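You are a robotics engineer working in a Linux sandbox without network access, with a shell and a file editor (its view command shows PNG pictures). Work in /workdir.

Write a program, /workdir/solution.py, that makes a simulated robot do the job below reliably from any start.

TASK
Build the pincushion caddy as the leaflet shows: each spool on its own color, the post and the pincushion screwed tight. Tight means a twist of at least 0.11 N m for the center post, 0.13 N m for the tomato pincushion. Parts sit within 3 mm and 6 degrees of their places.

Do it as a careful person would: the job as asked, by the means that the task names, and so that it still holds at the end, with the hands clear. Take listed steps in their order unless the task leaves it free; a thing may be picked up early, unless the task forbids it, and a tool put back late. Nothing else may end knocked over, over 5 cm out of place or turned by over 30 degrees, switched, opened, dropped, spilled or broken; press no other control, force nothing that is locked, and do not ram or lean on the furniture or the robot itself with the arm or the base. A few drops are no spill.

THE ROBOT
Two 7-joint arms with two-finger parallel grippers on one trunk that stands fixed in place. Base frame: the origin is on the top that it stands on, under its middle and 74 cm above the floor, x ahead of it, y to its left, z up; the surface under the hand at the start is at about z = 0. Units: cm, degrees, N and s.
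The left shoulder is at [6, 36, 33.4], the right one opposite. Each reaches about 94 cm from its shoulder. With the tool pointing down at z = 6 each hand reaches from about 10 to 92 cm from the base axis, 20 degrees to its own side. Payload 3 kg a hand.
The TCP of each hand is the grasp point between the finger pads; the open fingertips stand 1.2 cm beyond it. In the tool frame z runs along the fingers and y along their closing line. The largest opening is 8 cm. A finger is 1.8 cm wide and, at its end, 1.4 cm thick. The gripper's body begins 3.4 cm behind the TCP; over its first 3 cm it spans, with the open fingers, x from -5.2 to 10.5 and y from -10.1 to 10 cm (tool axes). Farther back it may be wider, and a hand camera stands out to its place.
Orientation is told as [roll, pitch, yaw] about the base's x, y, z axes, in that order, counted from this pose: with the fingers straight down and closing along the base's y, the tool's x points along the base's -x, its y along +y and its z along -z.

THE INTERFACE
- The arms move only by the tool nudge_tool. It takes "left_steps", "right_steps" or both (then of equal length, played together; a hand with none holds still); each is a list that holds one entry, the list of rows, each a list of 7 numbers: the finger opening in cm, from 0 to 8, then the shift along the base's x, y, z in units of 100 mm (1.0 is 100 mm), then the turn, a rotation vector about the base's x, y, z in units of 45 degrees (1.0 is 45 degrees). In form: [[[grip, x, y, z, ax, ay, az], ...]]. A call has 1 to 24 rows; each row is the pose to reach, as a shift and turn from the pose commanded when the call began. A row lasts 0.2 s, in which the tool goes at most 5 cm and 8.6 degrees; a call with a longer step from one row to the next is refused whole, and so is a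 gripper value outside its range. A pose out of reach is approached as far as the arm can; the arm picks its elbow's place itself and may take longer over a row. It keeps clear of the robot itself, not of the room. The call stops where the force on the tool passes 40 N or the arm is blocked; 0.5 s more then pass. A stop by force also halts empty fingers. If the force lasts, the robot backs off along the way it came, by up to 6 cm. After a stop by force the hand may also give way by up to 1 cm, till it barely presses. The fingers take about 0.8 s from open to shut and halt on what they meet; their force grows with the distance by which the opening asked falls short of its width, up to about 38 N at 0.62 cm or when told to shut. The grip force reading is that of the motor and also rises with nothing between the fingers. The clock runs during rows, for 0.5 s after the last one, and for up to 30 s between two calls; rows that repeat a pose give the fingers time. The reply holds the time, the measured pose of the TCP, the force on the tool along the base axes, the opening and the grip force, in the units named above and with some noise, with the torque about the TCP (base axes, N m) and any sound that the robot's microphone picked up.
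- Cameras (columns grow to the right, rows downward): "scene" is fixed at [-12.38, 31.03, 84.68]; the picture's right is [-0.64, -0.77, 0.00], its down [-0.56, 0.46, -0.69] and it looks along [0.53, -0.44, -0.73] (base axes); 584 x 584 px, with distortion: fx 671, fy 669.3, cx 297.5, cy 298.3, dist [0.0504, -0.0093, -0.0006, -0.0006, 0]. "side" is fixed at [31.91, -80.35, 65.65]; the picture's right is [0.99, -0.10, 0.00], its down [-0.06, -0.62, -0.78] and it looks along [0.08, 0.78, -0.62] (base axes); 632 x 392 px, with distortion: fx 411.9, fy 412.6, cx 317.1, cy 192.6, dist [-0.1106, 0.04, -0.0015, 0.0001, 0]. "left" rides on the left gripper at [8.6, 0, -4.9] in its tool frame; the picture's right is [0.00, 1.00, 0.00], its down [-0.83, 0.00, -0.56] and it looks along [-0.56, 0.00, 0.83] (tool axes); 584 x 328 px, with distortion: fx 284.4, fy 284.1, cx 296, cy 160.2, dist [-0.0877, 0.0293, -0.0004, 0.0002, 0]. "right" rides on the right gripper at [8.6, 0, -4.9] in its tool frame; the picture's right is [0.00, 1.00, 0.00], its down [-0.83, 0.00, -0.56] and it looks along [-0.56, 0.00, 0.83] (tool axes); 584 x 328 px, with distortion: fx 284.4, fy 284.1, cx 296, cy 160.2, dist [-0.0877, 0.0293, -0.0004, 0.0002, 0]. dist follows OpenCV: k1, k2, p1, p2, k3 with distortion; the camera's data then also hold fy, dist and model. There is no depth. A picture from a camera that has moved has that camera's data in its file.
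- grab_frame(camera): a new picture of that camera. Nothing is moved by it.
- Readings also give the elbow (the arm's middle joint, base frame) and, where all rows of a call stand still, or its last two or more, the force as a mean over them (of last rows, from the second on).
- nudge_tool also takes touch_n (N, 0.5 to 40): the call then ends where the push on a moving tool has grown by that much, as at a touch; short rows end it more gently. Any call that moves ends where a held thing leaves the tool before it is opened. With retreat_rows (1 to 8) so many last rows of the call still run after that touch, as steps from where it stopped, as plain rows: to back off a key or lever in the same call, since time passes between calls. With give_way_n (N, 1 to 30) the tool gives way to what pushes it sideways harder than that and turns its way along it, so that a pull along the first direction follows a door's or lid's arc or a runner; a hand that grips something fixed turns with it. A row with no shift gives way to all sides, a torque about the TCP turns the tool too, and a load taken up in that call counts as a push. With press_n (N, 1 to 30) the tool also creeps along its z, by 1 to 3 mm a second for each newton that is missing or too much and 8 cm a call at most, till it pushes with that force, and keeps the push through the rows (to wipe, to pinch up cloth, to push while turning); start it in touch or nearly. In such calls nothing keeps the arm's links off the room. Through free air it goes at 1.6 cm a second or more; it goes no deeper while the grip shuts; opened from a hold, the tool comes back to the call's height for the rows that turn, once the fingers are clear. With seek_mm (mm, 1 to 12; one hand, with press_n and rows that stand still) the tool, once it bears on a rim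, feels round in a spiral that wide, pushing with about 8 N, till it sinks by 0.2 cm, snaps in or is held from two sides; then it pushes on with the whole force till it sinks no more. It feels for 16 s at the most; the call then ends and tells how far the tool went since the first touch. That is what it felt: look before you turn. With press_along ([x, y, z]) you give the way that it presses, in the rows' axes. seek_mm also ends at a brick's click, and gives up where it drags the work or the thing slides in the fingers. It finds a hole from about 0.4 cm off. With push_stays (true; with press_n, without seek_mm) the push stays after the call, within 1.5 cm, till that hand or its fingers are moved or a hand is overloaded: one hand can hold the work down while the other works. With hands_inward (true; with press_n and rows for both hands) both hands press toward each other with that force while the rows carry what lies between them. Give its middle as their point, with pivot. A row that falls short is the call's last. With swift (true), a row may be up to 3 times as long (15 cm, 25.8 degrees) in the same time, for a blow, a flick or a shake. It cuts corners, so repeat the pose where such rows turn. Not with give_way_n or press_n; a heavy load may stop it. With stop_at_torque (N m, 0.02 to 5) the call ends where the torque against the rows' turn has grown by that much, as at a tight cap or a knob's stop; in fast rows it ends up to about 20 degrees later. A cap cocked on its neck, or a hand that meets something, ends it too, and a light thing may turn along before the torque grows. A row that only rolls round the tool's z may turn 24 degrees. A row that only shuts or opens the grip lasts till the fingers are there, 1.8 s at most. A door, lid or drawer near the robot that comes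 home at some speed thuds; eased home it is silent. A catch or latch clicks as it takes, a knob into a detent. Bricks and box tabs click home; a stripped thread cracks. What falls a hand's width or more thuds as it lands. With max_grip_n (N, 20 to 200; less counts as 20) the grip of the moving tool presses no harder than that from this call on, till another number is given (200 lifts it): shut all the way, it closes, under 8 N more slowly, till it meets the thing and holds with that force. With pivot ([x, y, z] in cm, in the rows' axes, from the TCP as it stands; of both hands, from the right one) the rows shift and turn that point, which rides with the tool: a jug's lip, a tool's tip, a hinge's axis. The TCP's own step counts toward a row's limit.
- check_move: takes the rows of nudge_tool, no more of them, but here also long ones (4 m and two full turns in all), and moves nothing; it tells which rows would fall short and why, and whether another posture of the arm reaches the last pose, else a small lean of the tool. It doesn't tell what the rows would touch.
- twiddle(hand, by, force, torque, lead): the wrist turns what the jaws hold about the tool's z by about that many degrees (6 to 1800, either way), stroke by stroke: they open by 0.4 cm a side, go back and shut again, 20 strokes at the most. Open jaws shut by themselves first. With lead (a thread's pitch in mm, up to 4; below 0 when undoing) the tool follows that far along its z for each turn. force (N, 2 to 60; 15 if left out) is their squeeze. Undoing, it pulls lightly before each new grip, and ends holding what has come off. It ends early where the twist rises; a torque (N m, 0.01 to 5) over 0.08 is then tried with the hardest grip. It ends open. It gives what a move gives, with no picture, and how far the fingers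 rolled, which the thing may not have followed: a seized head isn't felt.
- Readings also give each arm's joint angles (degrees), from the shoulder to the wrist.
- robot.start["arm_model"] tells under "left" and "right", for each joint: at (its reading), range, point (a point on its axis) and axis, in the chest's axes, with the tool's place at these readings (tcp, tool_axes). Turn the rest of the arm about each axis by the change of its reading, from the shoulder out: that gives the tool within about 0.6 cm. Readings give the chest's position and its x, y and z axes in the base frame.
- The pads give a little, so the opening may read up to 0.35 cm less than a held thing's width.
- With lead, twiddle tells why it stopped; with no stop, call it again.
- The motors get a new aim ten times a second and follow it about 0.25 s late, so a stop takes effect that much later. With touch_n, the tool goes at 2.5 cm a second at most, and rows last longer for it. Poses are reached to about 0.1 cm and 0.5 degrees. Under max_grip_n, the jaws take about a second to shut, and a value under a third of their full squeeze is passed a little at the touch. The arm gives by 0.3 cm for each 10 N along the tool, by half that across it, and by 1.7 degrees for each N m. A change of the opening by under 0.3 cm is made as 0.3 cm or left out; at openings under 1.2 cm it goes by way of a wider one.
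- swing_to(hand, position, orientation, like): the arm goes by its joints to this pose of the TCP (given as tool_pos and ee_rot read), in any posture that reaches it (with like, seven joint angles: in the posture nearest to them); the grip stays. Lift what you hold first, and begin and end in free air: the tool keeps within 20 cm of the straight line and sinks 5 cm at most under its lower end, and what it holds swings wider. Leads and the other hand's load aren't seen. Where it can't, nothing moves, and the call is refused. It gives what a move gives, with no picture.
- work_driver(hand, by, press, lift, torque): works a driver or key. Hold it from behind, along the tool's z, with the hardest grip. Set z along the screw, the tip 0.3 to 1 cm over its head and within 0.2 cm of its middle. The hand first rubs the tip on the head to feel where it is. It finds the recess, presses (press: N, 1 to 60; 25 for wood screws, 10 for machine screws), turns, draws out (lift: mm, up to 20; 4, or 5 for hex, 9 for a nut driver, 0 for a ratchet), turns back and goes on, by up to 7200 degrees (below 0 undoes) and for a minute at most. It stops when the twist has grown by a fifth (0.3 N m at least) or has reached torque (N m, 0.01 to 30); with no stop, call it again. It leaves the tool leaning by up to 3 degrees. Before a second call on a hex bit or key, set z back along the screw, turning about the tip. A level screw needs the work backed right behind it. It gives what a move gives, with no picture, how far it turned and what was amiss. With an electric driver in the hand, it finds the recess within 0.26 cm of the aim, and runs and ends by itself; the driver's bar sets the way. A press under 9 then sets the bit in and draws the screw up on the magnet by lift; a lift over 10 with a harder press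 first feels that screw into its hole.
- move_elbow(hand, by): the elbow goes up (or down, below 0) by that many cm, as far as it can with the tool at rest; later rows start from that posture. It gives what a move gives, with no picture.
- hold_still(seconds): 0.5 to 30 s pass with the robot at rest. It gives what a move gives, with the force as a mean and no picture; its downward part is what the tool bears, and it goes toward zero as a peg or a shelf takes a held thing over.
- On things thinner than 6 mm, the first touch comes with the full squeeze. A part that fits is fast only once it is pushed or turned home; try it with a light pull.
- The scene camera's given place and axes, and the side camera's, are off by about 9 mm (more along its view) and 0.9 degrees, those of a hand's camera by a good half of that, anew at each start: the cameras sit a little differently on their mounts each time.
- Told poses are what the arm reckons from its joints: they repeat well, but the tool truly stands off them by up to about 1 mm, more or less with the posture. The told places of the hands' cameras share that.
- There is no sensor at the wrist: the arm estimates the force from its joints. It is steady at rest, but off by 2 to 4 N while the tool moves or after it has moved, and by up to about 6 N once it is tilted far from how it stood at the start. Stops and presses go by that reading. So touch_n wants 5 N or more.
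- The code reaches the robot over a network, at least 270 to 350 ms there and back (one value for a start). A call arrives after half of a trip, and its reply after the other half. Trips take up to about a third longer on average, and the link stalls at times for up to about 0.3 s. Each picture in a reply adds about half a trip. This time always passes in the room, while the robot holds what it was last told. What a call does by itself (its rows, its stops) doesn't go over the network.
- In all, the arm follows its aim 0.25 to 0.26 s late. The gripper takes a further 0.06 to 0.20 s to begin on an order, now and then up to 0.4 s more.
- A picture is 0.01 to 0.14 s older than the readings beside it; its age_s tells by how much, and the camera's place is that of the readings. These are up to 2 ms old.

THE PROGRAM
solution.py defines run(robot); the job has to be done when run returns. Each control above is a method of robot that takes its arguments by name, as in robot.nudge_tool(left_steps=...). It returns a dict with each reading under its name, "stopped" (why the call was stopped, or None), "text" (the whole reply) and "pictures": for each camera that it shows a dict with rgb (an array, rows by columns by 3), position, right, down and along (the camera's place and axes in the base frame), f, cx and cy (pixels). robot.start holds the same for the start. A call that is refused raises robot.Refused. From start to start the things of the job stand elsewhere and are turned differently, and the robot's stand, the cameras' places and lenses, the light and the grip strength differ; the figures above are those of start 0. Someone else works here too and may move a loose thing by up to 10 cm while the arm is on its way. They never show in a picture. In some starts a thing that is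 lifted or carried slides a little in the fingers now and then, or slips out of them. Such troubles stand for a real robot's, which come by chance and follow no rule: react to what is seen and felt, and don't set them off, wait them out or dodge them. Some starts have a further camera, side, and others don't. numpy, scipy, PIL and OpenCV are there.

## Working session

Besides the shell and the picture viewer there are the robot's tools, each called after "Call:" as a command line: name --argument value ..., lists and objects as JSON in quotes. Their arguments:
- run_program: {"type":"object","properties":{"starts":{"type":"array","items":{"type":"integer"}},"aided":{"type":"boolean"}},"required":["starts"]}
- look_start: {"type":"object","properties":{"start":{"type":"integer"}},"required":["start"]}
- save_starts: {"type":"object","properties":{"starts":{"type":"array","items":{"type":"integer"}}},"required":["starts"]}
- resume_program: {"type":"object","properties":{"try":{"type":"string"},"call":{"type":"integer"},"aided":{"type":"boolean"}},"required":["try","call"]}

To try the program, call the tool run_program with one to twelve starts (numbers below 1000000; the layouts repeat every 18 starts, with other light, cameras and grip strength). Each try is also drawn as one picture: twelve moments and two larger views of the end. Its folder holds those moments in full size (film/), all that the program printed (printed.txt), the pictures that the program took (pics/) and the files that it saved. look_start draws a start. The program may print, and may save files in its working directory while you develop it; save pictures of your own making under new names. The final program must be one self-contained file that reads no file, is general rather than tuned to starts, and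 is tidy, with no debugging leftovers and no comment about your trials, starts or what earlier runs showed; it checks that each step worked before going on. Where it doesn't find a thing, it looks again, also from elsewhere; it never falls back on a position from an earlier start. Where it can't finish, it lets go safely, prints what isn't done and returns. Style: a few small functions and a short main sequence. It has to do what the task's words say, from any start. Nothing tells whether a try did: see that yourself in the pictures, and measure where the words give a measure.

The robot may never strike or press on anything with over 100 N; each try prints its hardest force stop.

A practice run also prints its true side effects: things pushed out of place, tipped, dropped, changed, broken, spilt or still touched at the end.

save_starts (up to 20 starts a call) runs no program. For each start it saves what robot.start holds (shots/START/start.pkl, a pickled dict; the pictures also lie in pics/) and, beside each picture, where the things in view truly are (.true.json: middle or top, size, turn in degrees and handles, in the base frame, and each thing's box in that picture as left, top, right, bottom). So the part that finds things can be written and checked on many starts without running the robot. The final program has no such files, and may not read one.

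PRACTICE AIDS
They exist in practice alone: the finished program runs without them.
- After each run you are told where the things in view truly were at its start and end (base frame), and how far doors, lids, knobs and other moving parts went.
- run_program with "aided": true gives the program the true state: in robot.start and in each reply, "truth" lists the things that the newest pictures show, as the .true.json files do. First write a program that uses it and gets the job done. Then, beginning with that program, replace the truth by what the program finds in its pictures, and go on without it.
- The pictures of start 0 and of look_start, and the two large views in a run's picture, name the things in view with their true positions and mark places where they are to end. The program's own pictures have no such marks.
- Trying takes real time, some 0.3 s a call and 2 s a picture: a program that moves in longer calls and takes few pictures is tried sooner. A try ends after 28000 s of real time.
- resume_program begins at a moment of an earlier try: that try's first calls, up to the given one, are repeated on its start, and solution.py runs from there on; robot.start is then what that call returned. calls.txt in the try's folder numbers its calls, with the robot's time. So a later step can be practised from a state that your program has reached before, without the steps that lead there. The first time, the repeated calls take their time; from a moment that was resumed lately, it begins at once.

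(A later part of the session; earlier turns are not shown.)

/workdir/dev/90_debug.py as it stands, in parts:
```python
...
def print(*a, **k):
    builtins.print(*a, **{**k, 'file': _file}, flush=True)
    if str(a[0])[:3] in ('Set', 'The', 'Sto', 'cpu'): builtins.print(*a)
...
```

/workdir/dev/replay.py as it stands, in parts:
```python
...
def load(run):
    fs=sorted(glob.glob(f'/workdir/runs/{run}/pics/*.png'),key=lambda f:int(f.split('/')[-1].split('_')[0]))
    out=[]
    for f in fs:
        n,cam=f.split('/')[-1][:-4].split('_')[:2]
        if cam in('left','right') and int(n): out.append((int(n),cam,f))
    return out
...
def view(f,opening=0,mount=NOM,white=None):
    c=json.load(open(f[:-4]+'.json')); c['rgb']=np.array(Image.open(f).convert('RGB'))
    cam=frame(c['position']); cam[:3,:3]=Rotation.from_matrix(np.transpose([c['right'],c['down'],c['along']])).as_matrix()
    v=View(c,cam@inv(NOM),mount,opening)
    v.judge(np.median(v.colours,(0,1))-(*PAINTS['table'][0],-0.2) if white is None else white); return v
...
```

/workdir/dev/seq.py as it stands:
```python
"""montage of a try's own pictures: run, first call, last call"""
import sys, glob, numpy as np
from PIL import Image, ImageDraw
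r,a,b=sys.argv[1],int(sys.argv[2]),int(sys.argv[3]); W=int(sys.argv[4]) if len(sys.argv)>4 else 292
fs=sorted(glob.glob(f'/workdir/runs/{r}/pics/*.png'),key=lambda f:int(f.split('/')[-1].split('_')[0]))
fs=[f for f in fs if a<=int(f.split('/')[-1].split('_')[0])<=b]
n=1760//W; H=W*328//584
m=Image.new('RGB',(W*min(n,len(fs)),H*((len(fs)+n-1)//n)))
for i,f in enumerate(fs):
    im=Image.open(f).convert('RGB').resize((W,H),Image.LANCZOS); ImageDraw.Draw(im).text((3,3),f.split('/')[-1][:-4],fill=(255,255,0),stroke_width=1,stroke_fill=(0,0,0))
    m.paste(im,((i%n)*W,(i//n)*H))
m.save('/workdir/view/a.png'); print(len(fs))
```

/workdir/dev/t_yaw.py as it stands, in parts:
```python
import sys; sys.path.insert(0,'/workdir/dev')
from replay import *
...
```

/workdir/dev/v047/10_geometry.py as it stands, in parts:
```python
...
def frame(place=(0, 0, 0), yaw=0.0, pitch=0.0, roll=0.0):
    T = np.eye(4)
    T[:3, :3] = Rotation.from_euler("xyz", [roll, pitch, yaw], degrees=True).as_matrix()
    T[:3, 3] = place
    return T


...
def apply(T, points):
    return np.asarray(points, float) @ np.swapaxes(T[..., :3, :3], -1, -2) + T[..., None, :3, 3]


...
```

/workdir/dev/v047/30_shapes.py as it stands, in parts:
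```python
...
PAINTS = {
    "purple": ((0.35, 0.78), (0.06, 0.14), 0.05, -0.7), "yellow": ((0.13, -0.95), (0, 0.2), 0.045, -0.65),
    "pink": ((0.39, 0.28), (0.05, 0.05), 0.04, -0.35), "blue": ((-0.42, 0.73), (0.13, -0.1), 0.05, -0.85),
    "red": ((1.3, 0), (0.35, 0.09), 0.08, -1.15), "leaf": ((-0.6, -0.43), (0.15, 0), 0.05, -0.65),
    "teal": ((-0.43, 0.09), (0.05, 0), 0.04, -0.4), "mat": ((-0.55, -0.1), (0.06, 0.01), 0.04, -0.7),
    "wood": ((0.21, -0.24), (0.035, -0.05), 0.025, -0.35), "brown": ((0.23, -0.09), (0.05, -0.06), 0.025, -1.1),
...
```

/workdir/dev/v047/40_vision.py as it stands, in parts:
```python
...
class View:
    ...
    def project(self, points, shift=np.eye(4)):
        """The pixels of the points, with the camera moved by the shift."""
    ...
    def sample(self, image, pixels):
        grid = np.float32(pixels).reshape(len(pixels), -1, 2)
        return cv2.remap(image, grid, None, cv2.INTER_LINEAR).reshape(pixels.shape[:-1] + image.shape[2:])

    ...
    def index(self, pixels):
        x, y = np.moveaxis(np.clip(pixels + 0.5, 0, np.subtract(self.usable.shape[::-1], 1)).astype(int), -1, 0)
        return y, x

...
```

View /workdir/view/a.png

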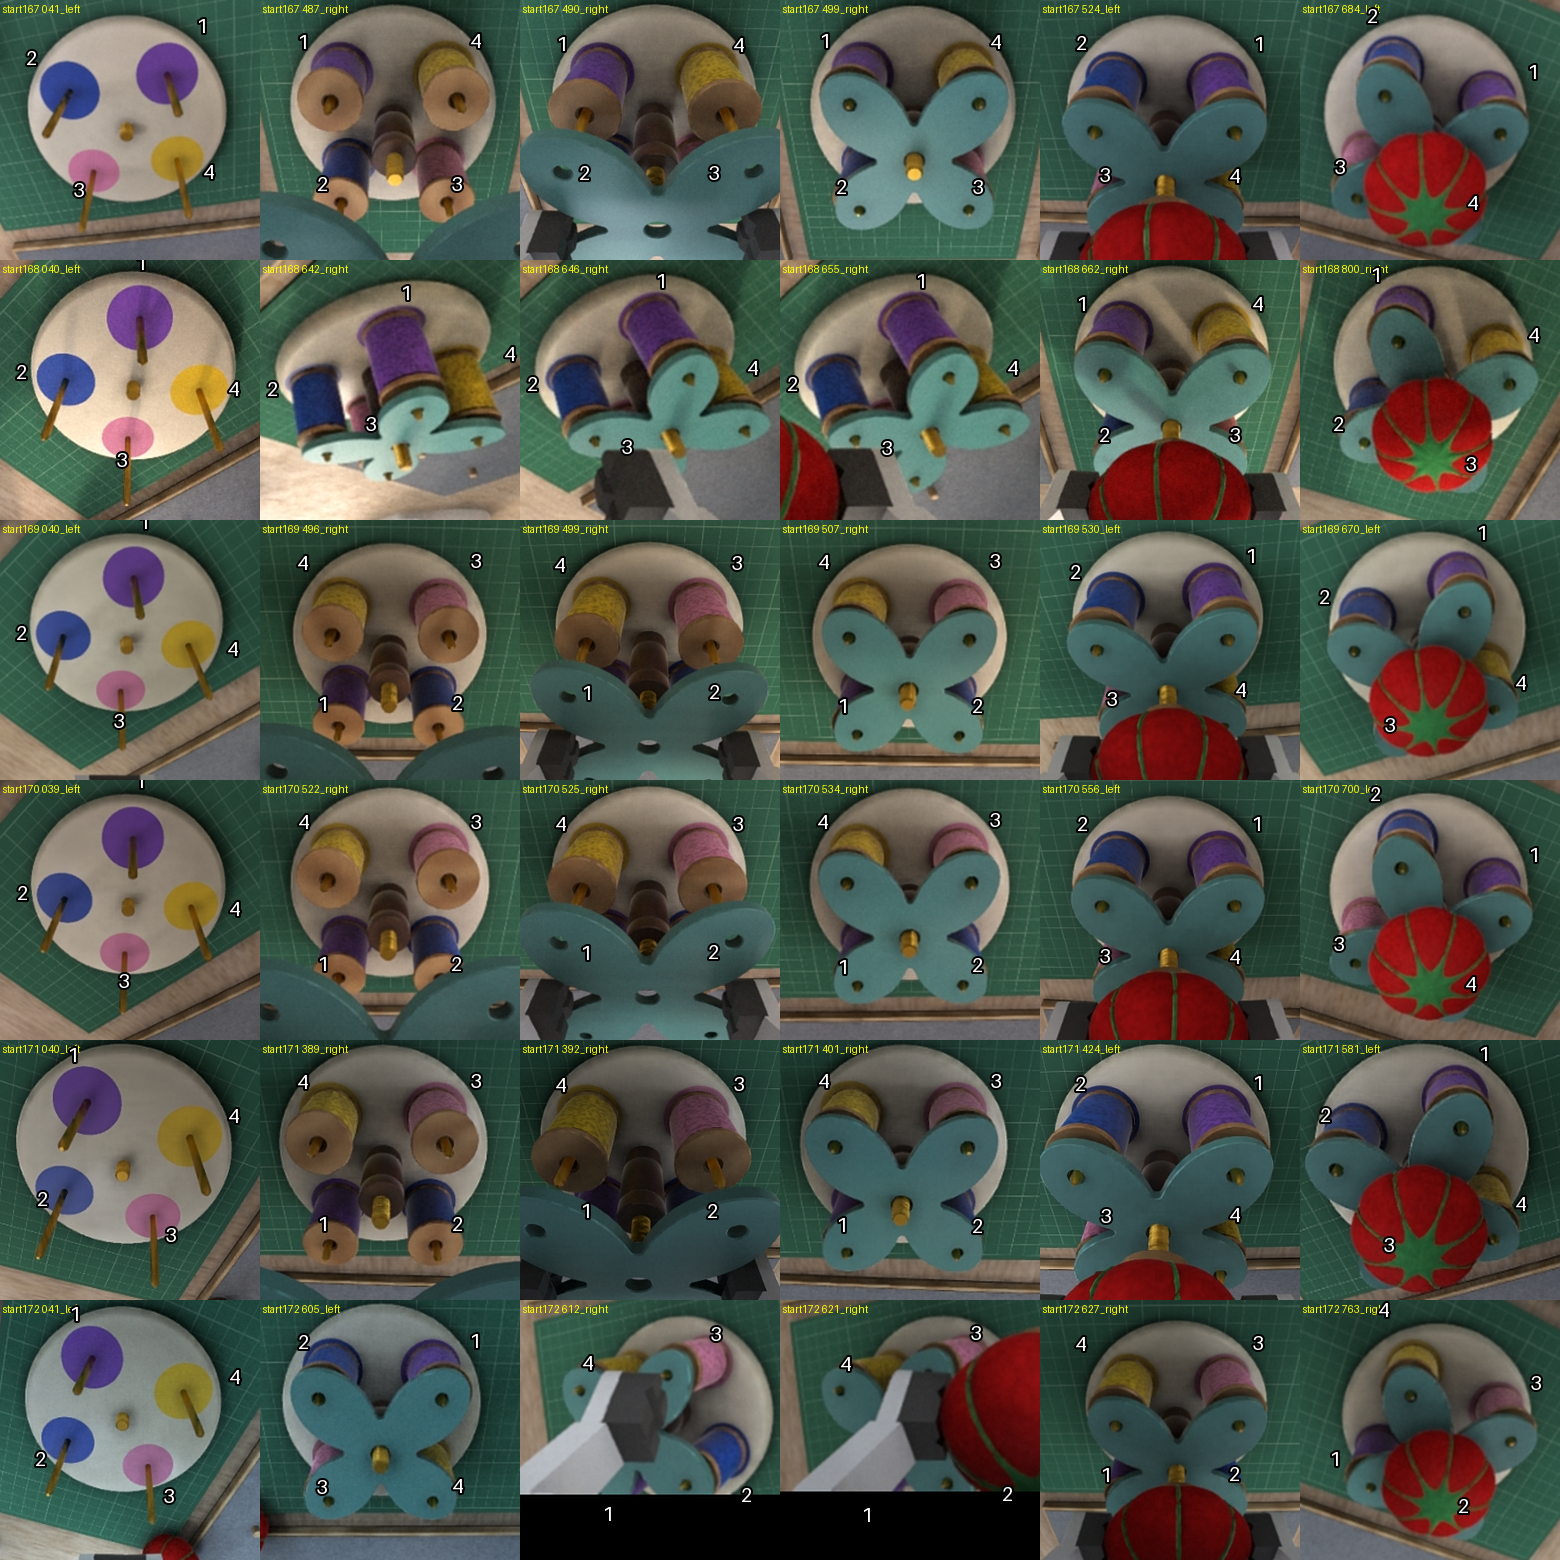

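Call:
run_program --starts '[174,175,176,177,178,179]'

```text
start 174: the program ran to its end; ended at 1341 s after 628 calls; force stops 0; side effects: none; picture: runs/049_start174/film.png
truly, at the start (base frame, cm): silk spool middle [21.8, 29.1, 1.4], turned 5.0 degrees; silk spool middle [20.6, 20.3, 3.2], turned 62.0 degrees; silk spool middle [31.8, 20.4, 3.2], turned -179.0 degrees; silk spool middle [43.6, 11.9, 3.2], turned 130.0 degrees; petal plate middle [37.2, -23.2, 2.5], turned -90.0 degrees; center post middle [20.4, -16.5, 4.2], turned 60.0 degrees; tomato pincushion middle [23.7, -22.8, 3.1], turned 150.0 degrees; caddy leaflet middle [60.4, -10.0, 13.3], turned -89.0 degrees; caddy spool board middle [32.0, 15.5, 0.5], turned -90.0 degrees; caddy base middle [32.0, -4.0, 3.8], turned -90.0 degrees; caddy cutting mat middle [32.0, -4.0, 0.2], turned -90.0 degrees; caddy parts board middle [32.2, -23.7, 1.1], turned -90.0 degrees
truly, at the end (base frame, cm): silk spool middle [29.1, -6.7, 3.8], turned -92.0 degrees; silk spool middle [34.9, -1.1, 3.8], turned -13.0 degrees; silk spool middle [34.8, -6.8, 3.8], turned 168.0 degrees; silk spool middle [29.2, -1.0, 3.8], turned 62.0 degrees; petal plate middle [32.0, -3.9, 6.6], turned -92.0 degrees; center post middle [32.0, -4.0, 4.9], turned 54.0 degrees; tomato pincushion middle [32.0, -4.0, 8.9], turned 140.0 degrees
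The center post is tight at 0.25 N m.
The pincushion is tight at 0.37 N m.
The caddy is built.

start 175: the program ran to its end; ended at 1330 s after 578 calls; force stops 0; side effects: none; picture: runs/049_start175/film.png
truly, at the start (base frame, cm): silk spool middle [41.3, 24.1, 3.2], turned -111.0 degrees; silk spool middle [26.8, 8.0, 1.7], turned -180.0 degrees; silk spool middle [42.5, 16.7, 3.2], turned -50.0 degrees; silk spool middle [28.4, 28.7, 3.2], turned 44.0 degrees; petal plate middle [36.8, -20.0, 2.5], turned -91.0 degrees; center post middle [34.3, -12.6, 4.2], turned -179.0 degrees; tomato pincushion middle [21.0, -22.6, 3.1], turned -102.0 degrees; caddy leaflet middle [59.1, -6.0, 13.3], turned -97.0 degrees; caddy spool board middle [32.0, 20.5, 0.5], turned -90.0 degrees; caddy parts board middle [31.8, -20.3, 1.1], turned -91.0 degrees; caddy base middle [32.0, 1.0, 3.8], turned -90.0 degrees; caddy cutting mat middle [32.0, 1.0, 0.2], turned -90.0 degrees
truly, at the end (base frame, cm): silk spool middle [29.1, -1.8, 3.8], turned 83.0 degrees; silk spool middle [34.9, 3.7, 3.8], turned 113.0 degrees; silk spool middle [34.8, -1.8, 3.8], turned -59.0 degrees; silk spool middle [29.2, 3.9, 3.8], turned 96.0 degrees; petal plate middle [31.9, 1.0, 6.6], turned -91.0 degrees; center post middle [32.0, 1.0, 4.9], turned -96.0 degrees; tomato pincushion middle [32.0, 1.0, 8.9], turned -86.0 degrees
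The center post is tight at 0.27 N m.
Setback: the pink spool slipped out.
The pincushion is tight at 0.38 N m.
The caddy is built.

start 176: the program ran to its end; ended at 1765 s after 794 calls; force stops 0; side effects: none; picture: runs/049_start176/film.png
truly, at the start (base frame, cm): silk spool middle [41.8, 38.2, 1.4], turned 178.0 degrees; silk spool middle [31.0, 38.6, 1.4], turned -11.0 degrees; silk spool middle [41.6, 21.3, 3.2], turned -45.0 degrees; silk spool middle [22.9, 21.4, 3.2], turned 14.0 degrees; petal plate middle [37.0, -13.0, 2.5], turned -90.0 degrees; center post middle [39.4, 0.1, 1.4], turned -1.0 degrees; tomato pincushion middle [16.7, -19.4, 2.3], turned 84.0 degrees; caddy leaflet middle [58.3, 1.1, 13.3], turned -87.0 degrees; caddy spool board middle [32.0, 25.5, 0.5], turned -90.0 degrees; caddy parts board middle [32.0, -13.5, 1.1], turned -90.0 degrees; caddy base middle [32.0, 6.0, 3.8], turned -90.0 degrees; caddy cutting mat middle [32.0, 6.0, 0.2], turned -90.0 degrees
truly, at the end (base frame, cm): silk spool middle [29.1, 3.2, 3.8], turned 115.0 degrees; silk spool middle [34.9, 8.8, 3.8], turned 22.0 degrees; silk spool middle [34.7, 3.0, 3.8], turned -42.0 degrees; silk spool middle [29.1, 8.8, 3.8], turned 141.0 degrees; petal plate middle [31.9, 5.9, 6.6], turned -93.0 degrees; center post middle [31.9, 6.0, 4.9], turned 163.0 degrees; tomato pincushion middle [31.9, 6.0, 8.9], turned 119.0 degrees
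The center post is tight at 0.25 N m.
Setback: the yellow spool slipped out.
The pincushion is tight at 0.35 N m.
The caddy is built.

start 177: the program ran to its end; ended at 1667 s after 718 calls; force stops 0; side effects: none; picture: runs/049_start177/film.png
truly, at the start (base frame, cm): silk spool middle [40.8, 12.7, 3.2], turned 159.0 degrees; silk spool middle [20.8, 4.7, 1.7], turned 154.0 degrees; silk spool middle [21.6, 20.3, 3.2], turned 154.0 degrees; silk spool middle [29.0, 9.4, 3.2], turned 20.0 degrees; petal plate middle [37.0, -23.0, 2.5], turned -90.0 degrees; center post middle [14.0, -19.8, 1.1], turned -94.0 degrees; tomato pincushion middle [34.8, -32.7, 3.1], turned -169.0 degrees; caddy leaflet middle [59.5, -6.4, 13.3], turned -91.0 degrees; caddy spool board middle [32.3, 16.1, 0.5], turned -95.0 degrees; caddy base middle [32.0, -4.0, 3.8], turned -90.0 degrees; caddy cutting mat middle [32.0, -4.0, 0.2], turned -90.0 degrees; caddy parts board middle [32.0, -23.5, 1.1], turned -90.0 degrees
truly, at the end (base frame, cm): silk spool middle [29.0, -6.8, 3.8], turned -137.0 degrees; silk spool middle [34.8, -1.2, 3.8], turned -175.0 degrees; silk spool middle [34.7, -6.8, 3.8], turned 151.0 degrees; silk spool middle [29.2, -1.1, 3.8], turned -91.0 degrees; petal plate middle [31.9, -4.0, 6.6], turned -1.0 degrees; center post middle [31.9, -4.0, 4.9], turned 107.0 degrees; tomato pincushion middle [31.9, -4.0, 8.9], turned -180.0 degrees
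The center post is tight at 0.25 N m.
Setback: the hand can't get to the purple spool.
Setback: the hand can't get to the purple spool.
Setback: the hand can't get to the purple spool.
The pincushion is tight at 0.33 N m.
The caddy is built.

start 178: the program ran to its end; ended at 1850 s after 815 calls; force stops 0; side effects: none; picture: runs/049_start178/film.png
truly, at the start (base frame, cm): silk spool middle [42.2, 25.8, 1.4], turned 94.0 degrees; silk spool middle [21.5, 7.8, 1.7], turned 176.0 degrees; silk spool middle [37.1, 20.2, 3.2], turned -14.0 degrees; silk spool middle [21.7, 27.6, 3.2], turned -116.0 degrees; petal plate middle [32.0, -18.0, 2.5], turned -90.0 degrees; center post middle [17.4, -15.7, 4.2], turned 21.0 degrees; tomato pincushion middle [26.8, -26.6, 3.1], turned 172.0 degrees; caddy leaflet middle [54.6, -4.1, 13.3], turned -87.0 degrees; caddy parts board middle [27.0, -18.5, 1.1], turned -90.0 degrees
truly, at the end (base frame, cm): silk spool middle [24.1, -1.7, 3.8], turned 152.0 degrees; silk spool middle [30.0, 3.8, 3.8], turned 6.0 degrees; silk spool middle [29.8, -1.9, 3.8], turned -68.0 degrees; silk spool middle [24.3, 4.0, 3.8], turned -164.0 degrees; petal plate middle [27.0, 1.1, 6.6], turned -92.0 degrees; center post middle [27.0, 1.0, 4.9], turned -38.0 degrees; tomato pincushion middle [27.0, 1.0, 8.9], turned 152.0 degrees
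Setback: the leaflet isn't in sight.
Setback: the leaflet isn't in sight.
Setback: the leaflet isn't in sight.
Setback: the leaflet isn't in sight.
Setback: the leaflet isn't in sight.
Setback: the left arm was stopped: stopped (left hand): the held thing left the tool; the commanded pose is now the measured one.
Setback: the center post isn't where it was.
The center post is tight at 0.19 N m.
Setback: the left arm was stopped: stopped (left hand): the held thing left the tool; the commanded pose is now the measured one.
The pincushion is tight at 0.38 N m.
The caddy is built.

start 179: the program ran to its end; ended at 1351 s after 595 calls; force stops 0; side effects: none; picture: runs/049_start179/film.png
truly, at the start (base frame, cm): silk spool middle [24.8, 17.3, 3.2], turned -169.0 degrees; silk spool middle [31.0, 27.5, 3.2], turned -16.0 degrees; silk spool middle [42.8, 34.3, 3.2], turned -141.0 degrees; silk spool middle [16.2, 28.4, 1.4], turned 97.0 degrees; petal plate middle [37.0, -13.0, 2.5], turned -90.0 degrees; center post middle [40.2, -6.5, 4.2], turned -92.0 degrees; tomato pincushion middle [27.7, -22.5, 3.1], turned 32.0 degrees; caddy leaflet middle [60.0, 4.7, 13.3], turned -94.0 degrees; caddy spool board middle [32.0, 25.5, 0.5], turned -90.0 degrees; caddy parts board middle [32.0, -13.5, 1.1], turned -90.0 degrees; caddy base middle [32.0, 6.0, 3.8], turned -90.0 degrees; caddy cutting mat middle [32.0, 6.0, 0.2], turned -90.0 degrees
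truly, at the end (base frame, cm): silk spool middle [29.2, 3.2, 3.8], turned -62.0 degrees; silk spool middle [35.0, 8.8, 3.8], turned -76.0 degrees; silk spool middle [34.8, 3.2, 3.8], turned -55.0 degrees; silk spool middle [29.2, 8.9, 3.8], turned 159.0 degrees; petal plate middle [32.0, 6.0, 6.6], turned -91.0 degrees; center post middle [32.1, 6.0, 4.9], turned -15.0 degrees; tomato pincushion middle [32.1, 6.0, 8.9], turned 40.0 degrees
The center post is tight at 0.24 N m.
Setback: the purple spool isn't where it was.
The pincushion is tight at 0.25 N m.
The caddy is built.
```

```bash
cd /workdir; export OMP_NUM_THREADS=1 OPENBLAS_NUM_THREADS=1; python3 dev/ends.py 049_start174,32,-4 049_start175,32,1 049_start176,32,6 049_start177,32,-4 049_start178,27,1 049_start179,32,6; cp view/a.png view/b.png; python3 dev/seq.py 049_start178 1 150 292; cp view/a.png view/c.png; python3 dev/seq.py 049_start177 230 420 292
```

```text
33
19
```

View /workdir/view/b.png

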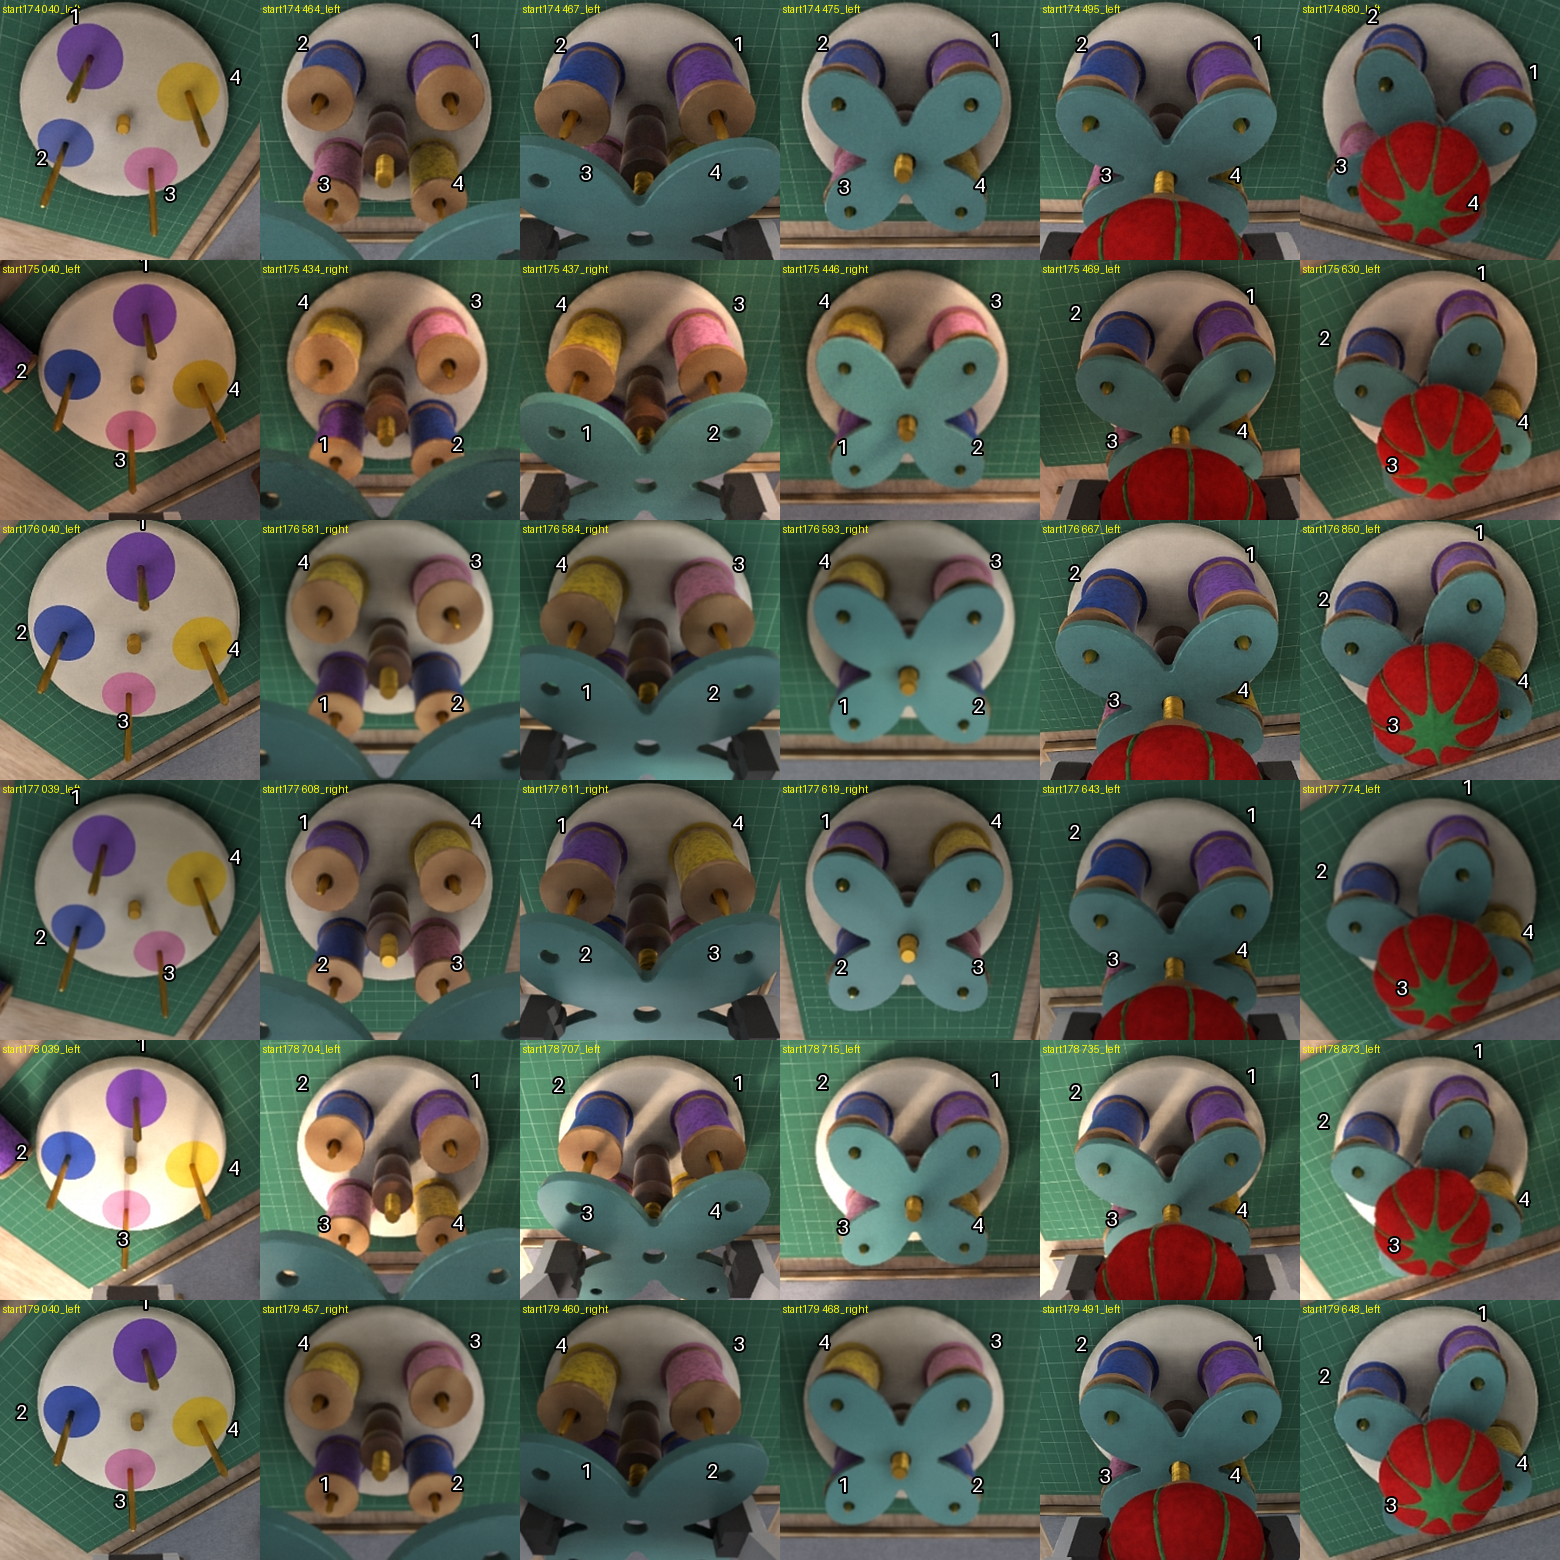

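View /workdir/view/c.png

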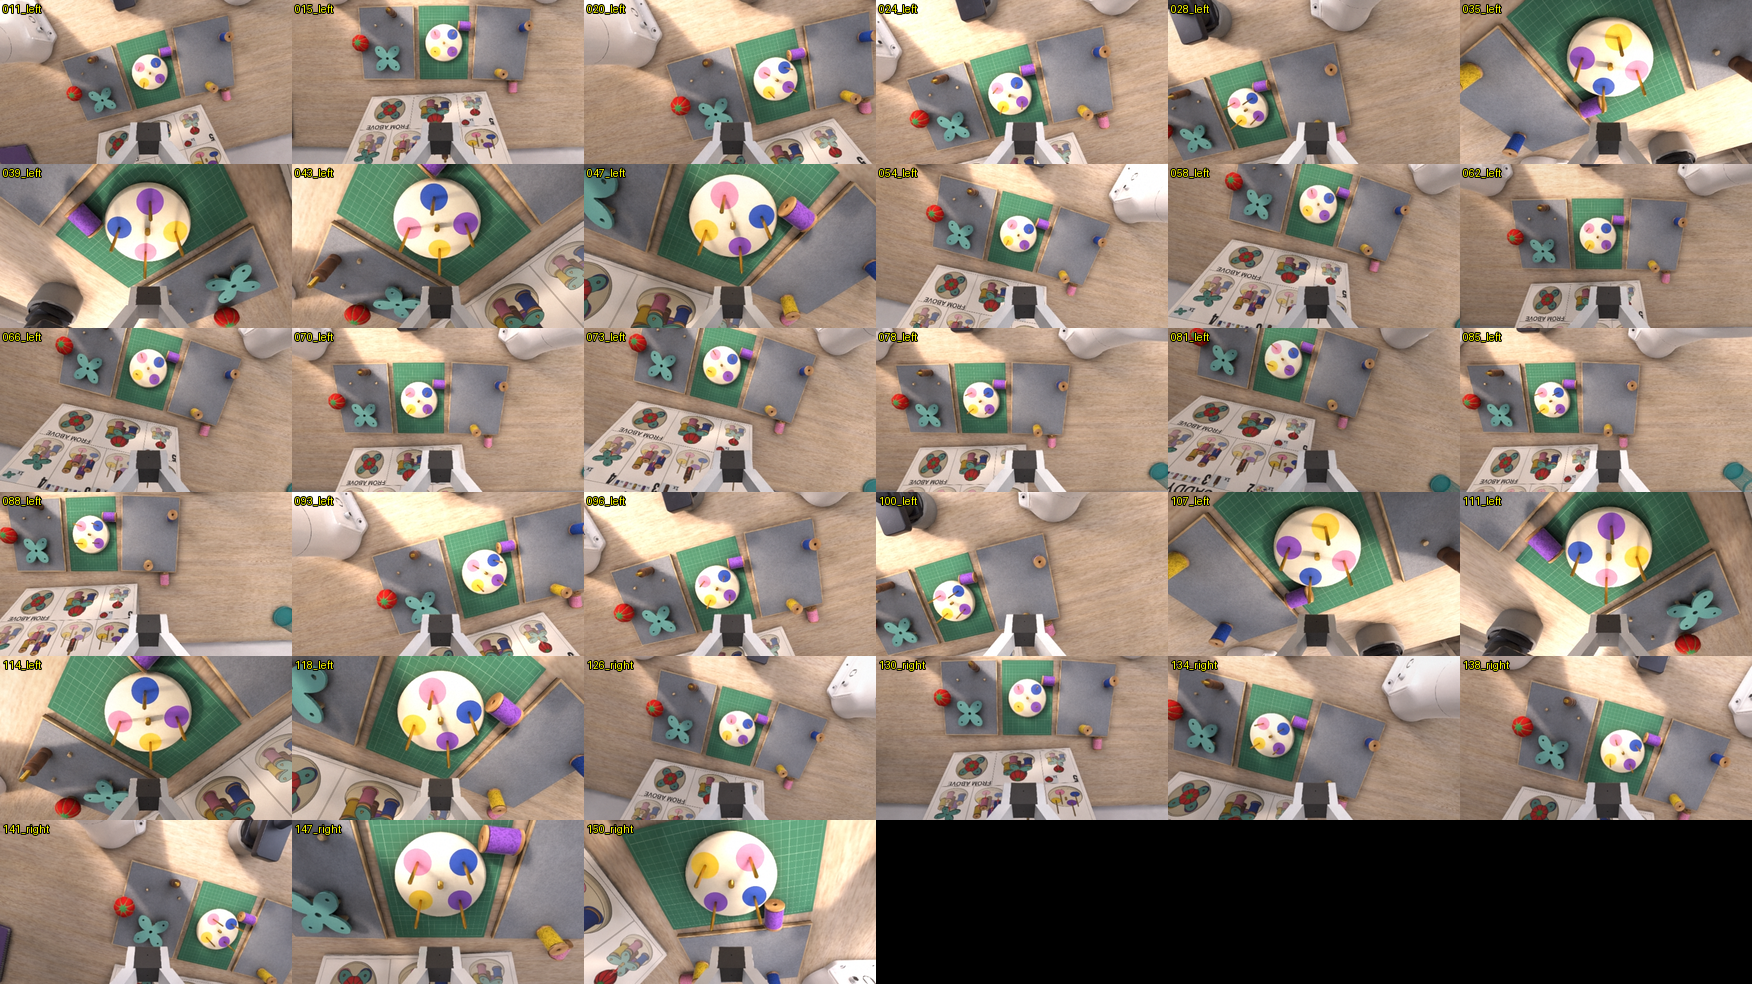

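View /workdir/view/a.png

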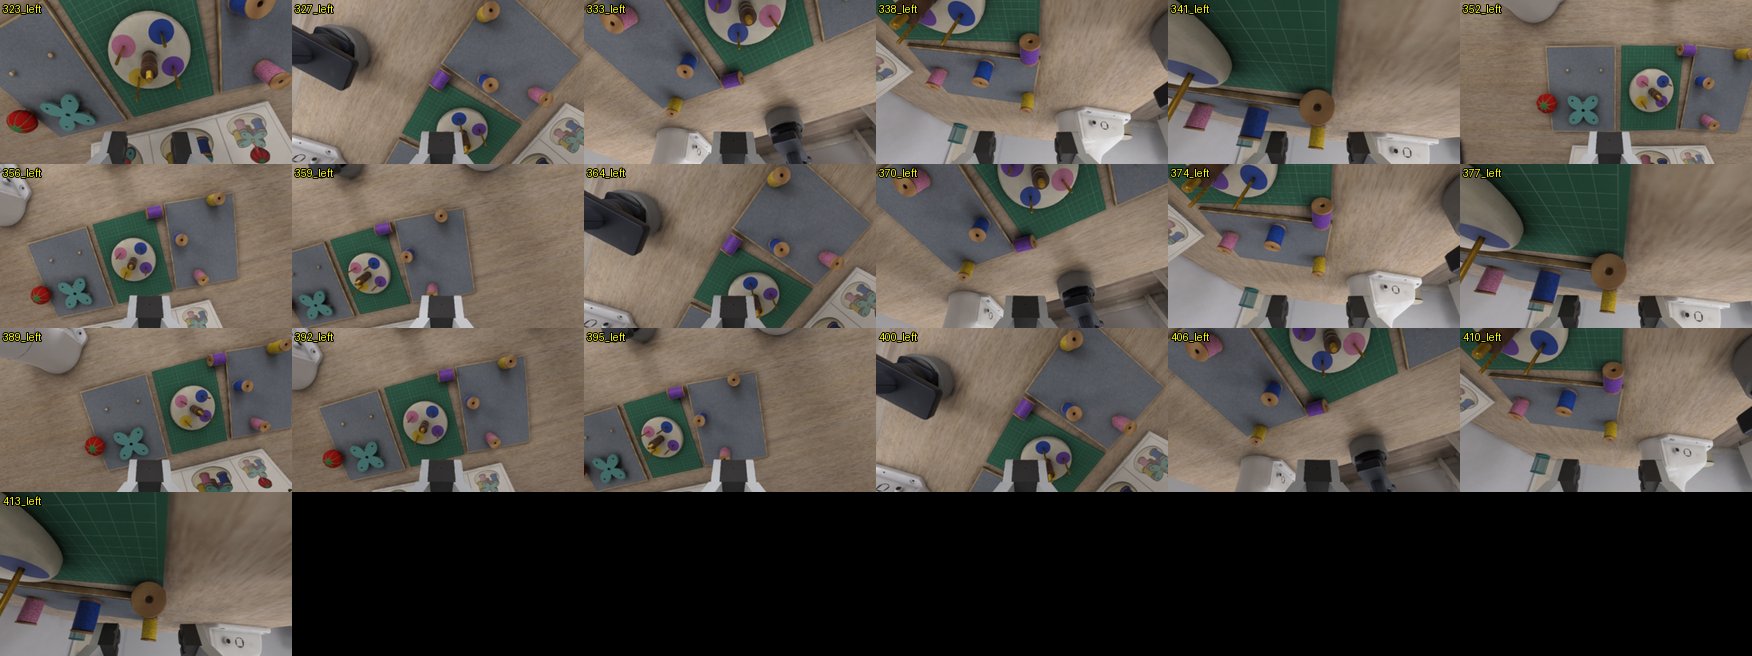

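```bash
cd /workdir; export OMP_NUM_THREADS=1 OPENBLAS_NUM_THREADS=1; cat > dev/t_white.py <<'EOF'
# the white as measured on the base, with and without glare, against the guess from the whole picture
import sys; sys.path.insert(0,'/workdir/dev')
from replay import *
XY={0:(32,-4),1:(27,-4),2:(27,6),3:(22,1),4:(32,-4),5:(27,11),6:(27,6),7:(32,1),8:(32,6),9:(32,-4),10:(32,-4),11:(22,1),12:(32,-4),13:(32,1),14:(32,6),15:(32,-4),16:(27,1),17:(32,6)}
runs=sorted(r.split('/')[-1] for r in glob.glob('/workdir/runs/04[012389]_start*'))
for run in runs[::-1][int(sys.argv[1])::2]:
    pics=load(run); s=int(run.split('start')[1])
    for side in ('left','right'):
        vs=[view(f) for f in [f for n,c,f in pics if c==side][:9]]; far,near=vs[:5],vs[5:]
        base=frame((*XY[s%18],1.7))
        cream=apply(base,[frame((0,0,0),yaw)[:3,0]*r for yaw in(0,90,180,270) for r in(2,3,4,5)])
        col=np.vstack([v.sample(v.colours,v.project(cream)) for v in near]); gl=np.concatenate([v.glare[v.index(v.project(cream))] for v in near])
        w=np.median(col,0); w2=np.median(col[~gl],0) if (~gl).any() else w*np.nan
        guess=np.median([np.median(v.colours,(0,1)) for v in far],0)-(*PAINTS['table'][0],-0.2)
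        print(s,s%18,side[0],'glare %.2f'%gl.mean(),'white',w,'no glare - white',w2-w,'guess - white',guess-w,flush=True)
EOF
(timeout 500 python3 dev/t_white.py 0 > /tmp/w0.txt & timeout 500 python3 dev/t_white.py 1 > /tmp/w1.txt; wait); cat /tmp/w[01].txt | sort -n
```

```text
144 0 l glare 0.00 white [ 0.1  -0.12  4.96] no glare - white [0. 0. 0.] guess - white [-0.    0.02  0.12]
144 0 r glare 0.00 white [ 0.12 -0.14  5.09] no glare - white [0. 0. 0.] guess - white [-0.01  0.01 -0.01]
145 1 l glare 0.00 white [ 0.04 -0.1   4.91] no glare - white [0. 0. 0.] guess - white [-0.01  0.01  0.1 ]
145 1 r glare 0.00 white [ 0.03 -0.09  5.1 ] no glare - white [0. 0. 0.] guess - white [-0.01  0.02 -0.02]
146 2 l glare 0.34 white [ 0.1  -0.15  5.4 ] no glare - white [ 0.01 -0.01 -0.06] guess - white [-0.02  0.05 -0.4 ]
146 2 r glare 0.61 white [ 0.04 -0.15  5.5 ] no glare - white [ 0.05 -0.02 -0.09] guess - white [ 0.01  0.05 -0.4 ]
147 3 l glare 0.00 white [ 0.05 -0.06  5.16] no glare - white [0. 0. 0.] guess - white [-0.02  0.01  0.03]
147 3 r glare 0.00 white [ 0.07 -0.08  5.29] no glare - white [0. 0. 0.] guess - white [-0.02  0.02 -0.16]
148 4 l glare 0.00 white [-0.01 -0.06  5.2 ] no glare - white [0. 0. 0.] guess - white [ 0.01 -0.    0.02]
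148 4 r glare 0.00 white [ 0.06 -0.08  5.15] no glare - white [0. 0. 0.] guess - white [-0.01  0.01 -0.04]
149 5 l glare 0.00 white [ 0.07 -0.12  5.  ] no glare - white [0. 0. 0.] guess - white [-0.01  0.01  0.08]
149 5 r glare 0.00 white [ 0.09 -0.13  5.1 ] no glare - white [0. 0. 0.] guess - white [-0.    0.01  0.07]
150 6 l glare 0.00 white [ 0.05 -0.08  5.09] no glare - white [0. 0. 0.] guess - white [-0.    0.01 -0.06]
150 6 r glare 0.00 white [ 0.06 -0.1   5.23] no glare - white [0. 0. 0.] guess - white [-0.01  0.02 -0.11]
151 7 l glare 0.00 white [ 0.07 -0.07  5.01] no glare - white [0. 0. 0.] guess - white [ 0.01 -0.    0.01]
151 7 r glare 0.00 white [ 0.08 -0.09  5.21] no glare - white [0. 0. 0.] guess - white [-0.01  0.01 -0.05]
152 8 l glare 0.00 white [ 0.02 -0.07  5.12] no glare - white [0. 0. 0.] guess - white [ 0.01 -0.01  0.02]
152 8 r glare 0.00 white [ 0.07 -0.1   5.31] no glare - white [0. 0. 0.] guess - white [-0.01  0.01 -0.05]
153 9 l glare 0.00 white [ 0.05 -0.11  4.96] no glare - white [0. 0. 0.] guess - white [ 0.   -0.    0.09]
153 9 r glare 0.00 white [ 0.09 -0.16  5.25] no glare - white [0. 0. 0.] guess - white [-0.01  0.01 -0.03]
154 10 l glare 0.00 white [ 0.02 -0.11  4.98] no glare - white [0. 0. 0.] guess - white [-0.01  0.02  0.01]
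154 10 r glare 0.00 white [ 0.08 -0.15  5.06] no glare - white [0. 0. 0.] guess - white [-0.01  0.02 -0.08]
155 11 l glare 0.52 white [ 0.09 -0.16  5.45] no glare - white [ 0.02 -0.01 -0.13] guess - white [-0.02  0.06 -0.47]
155 11 r glare 0.16 white [ 0.08 -0.15  5.42] no glare - white [ 0.01 -0.   -0.04] guess - white [-0.02  0.05 -0.51]
156 12 l glare 0.00 white [ 0.11 -0.13  5.16] no glare - white [0. 0. 0.] guess - white [-0.   -0.    0.09]
156 12 r glare 0.02 white [ 0.1  -0.14  5.25] no glare - white [ 0. -0. -0.] guess - white [-0.01  0.01 -0.07]
157 13 l glare 0.00 white [ 0.11 -0.15  5.22] no glare - white [0. 0. 0.] guess - white [-0.01  0.01 -0.07]
157 13 r glare 0.00 white [ 0.05 -0.09  5.15] no glare - white [0. 0. 0.] guess - white [-0.    0.01 -0.08]
158 14 l glare 0.00 white [ 0.07 -0.1   5.  ] no glare - white [0. 0. 0.] guess - white [0.   0.   0.01]
158 14 r glare 0.00 white [ 0.08 -0.09  5.16] no glare - white [0. 0. 0.] guess - white [-0.01  0.01 -0.12]
159 15 l glare 0.00 white [ 0.1  -0.15  4.81] no glare - white [0. 0. 0.] guess - white [-0.01  0.01  0.26]
159 15 r glare 0.00 white [ 0.05 -0.08  5.01] no glare - white [0. 0. 0.] guess - white [-0.01  0.02  0.15]
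160 16 l glare 0.00 white [ 0.06 -0.08  5.12] no glare - white [0. 0. 0.] guess - white [-0.    0.    0.02]
160 16 r glare 0.00 white [ 0.03 -0.07  5.19] no glare - white [0. 0. 0.] guess - white [-0.01  0.01 -0.1 ]
161 17 l glare 0.08 white [ 0.1  -0.16  4.92] no glare - white [ 0.    0.   -0.06] guess - white [-0.01  0.02 -0.02]
161 17 r glare 0.00 white [ 0.1  -0.18  5.  ] no glare - white [0. 0. 0.] guess - white [-0.02  0.03 -0.15]
162 0 l glare 0.00 white [ 0.08 -0.13  4.78] no glare - white [0. 0. 0.] guess - white [ 0.   -0.01  0.2 ]
162 0 r glare 0.00 white [ 0.11 -0.19  4.71] no glare - white [0. 0. 0.] guess - white [-0.01  0.01  0.08]
163 1 l glare 0.00 white [ 0.09 -0.15  4.96] no glare - white [0. 0. 0.] guess - white [-0.01  0.02  0.21]
163 1 r glare 0.00 white [ 0.08 -0.14  4.98] no glare - white [0. 0. 0.] guess - white [-0.01  0.03  0.11]
164 2 l glare 0.00 white [ 0.08 -0.14  4.88] no glare - white [0. 0. 0.] guess - white [-0.01  0.02  0.04]
164 2 r glare 0.00 white [ 0.1  -0.15  4.81] no glare - white [0. 0. 0.] guess - white [-0.02  0.03 -0.08]
165 3 l glare 0.00 white [ 0.07 -0.12  5.17] no glare - white [0. 0. 0.] guess - white [-0.02  0.02 -0.06]
165 3 r glare 0.00 white [ 0.02 -0.11  5.13] no glare - white [0. 0. 0.] guess - white [-0.01  0.02 -0.14]
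166 4 l glare 0.00 white [ 0.06 -0.08  5.14] no glare - white [0. 0. 0.] guess - white [ 0.   -0.    0.06]
166 4 r glare 0.00 white [ 0.07 -0.13  5.19] no glare - white [0. 0. 0.] guess - white [-0.01  0.02 -0.1 ]
167 5 l glare 0.00 white [ 0.06 -0.08  5.14] no glare - white [0. 0. 0.] guess - white [0.   0.01 0.01]
167 5 r glare 0.05 white [ 0.06 -0.1   5.28] no glare - white [-0.    0.   -0.01] guess - white [-0.02  0.03 -0.15]
168 6 l glare 0.02 white [ 0.11 -0.15  5.26] no glare - white [ 0.   -0.   -0.01] guess - white [-0.03  0.04 -0.16]
168 6 r glare 0.00 white [ 0.08 -0.16  5.32] no glare - white [0. 0. 0.] guess - white [-0.03  0.03 -0.17]
169 7 l glare 0.00 white [ 0.04 -0.11  5.09] no glare - white [0. 0. 0.] guess - white [ 0.01 -0.01 -0.02]
169 7 r glare 0.00 white [ 0.11 -0.16  5.12] no glare - white [0. 0. 0.] guess - white [-0.01  0.01 -0.1 ]
170 8 l glare 0.00 white [ 0.07 -0.1   4.99] no glare - white [0. 0. 0.] guess - white [ 0.01 -0.   -0.03]
170 8 r glare 0.00 white [ 0.09 -0.11  5.13] no glare - white [0. 0. 0.] guess - white [-0.    0.01 -0.12]
171 9 l glare 0.00 white [ 0.04 -0.08  4.97] no glare - white [0. 0. 0.] guess - white [ 0.01 -0.01  0.13]
171 9 r glare 0.00 white [ 0.04 -0.09  5.08] no glare - white [0. 0. 0.] guess - white [-0.01  0.01 -0.06]
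172 10 l glare 0.00 white [-0.06 -0.03  5.01] no glare - white [0. 0. 0.] guess - white [0.   0.01 0.09]
172 10 r glare 0.00 white [ 0.04 -0.09  5.15] no glare - white [0. 0. 0.] guess - white [-0.01  0.02 -0.  ]
173 11 l glare 0.00 white [ 0.03 -0.08  4.9 ] no glare - white [0. 0. 0.] guess - white [-0.02  0.01  0.08]
173 11 r glare 0.00 white [ 0.1  -0.15  4.94] no glare - white [0. 0. 0.] guess - white [-0.02  0.03 -0.03]
174 12 l glare 0.00 white [ 0.08 -0.09  5.06] no glare - white [0. 0. 0.] guess - white [ 0.01 -0.01  0.1 ]
174 12 r glare 0.00 white [-0.01 -0.06  5.16] no glare - white [0. 0. 0.] guess - white [-0.01  0.01 -0.1 ]
175 13 l glare 0.00 white [ 0.19 -0.18  5.05] no glare - white [0. 0. 0.] guess - white [-0.02  0.03  0.02]
175 13 r glare 0.00 white [ 0.14 -0.15  5.2 ] no glare - white [0. 0. 0.] guess - white [-0.01  0.02  0.02]
176 14 l glare 0.00 white [ 0.08 -0.1   5.16] no glare - white [0. 0. 0.] guess - white [ 0.01 -0.02  0.07]
176 14 r glare 0.00 white [ 0.05 -0.11  5.29] no glare - white [0. 0. 0.] guess - white [-0.01  0.01 -0.11]
177 15 l glare 0.00 white [ 0.05 -0.1   4.99] no glare - white [0. 0. 0.] guess - white [ 0.    0.   -0.01]
177 15 r glare 0.00 white [ 0.07 -0.09  5.13] no glare - white [0. 0. 0.] guess - white [-0.    0.    0.02]
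178 16 l glare 0.81 white [ 0.02 -0.14  5.53] no glare - white [ 0.09 -0.02 -0.15] guess - white [ 0.06  0.04 -0.29]
178 16 r glare 0.36 white [ 0.08 -0.1   5.45] no glare - white [ 0.01 -0.   -0.11] guess - white [-0.01  0.02 -0.26]
179 17 l glare 0.00 white [ 0.04 -0.08  5.23] no glare - white [0. 0. 0.] guess - white [ 0.01 -0.   -0.08]
179 17 r glare 0.00 white [ 0.06 -0.09  5.18] no glare - white [0. 0. 0.] guess - white [-0.    0.01 -0.13]
```

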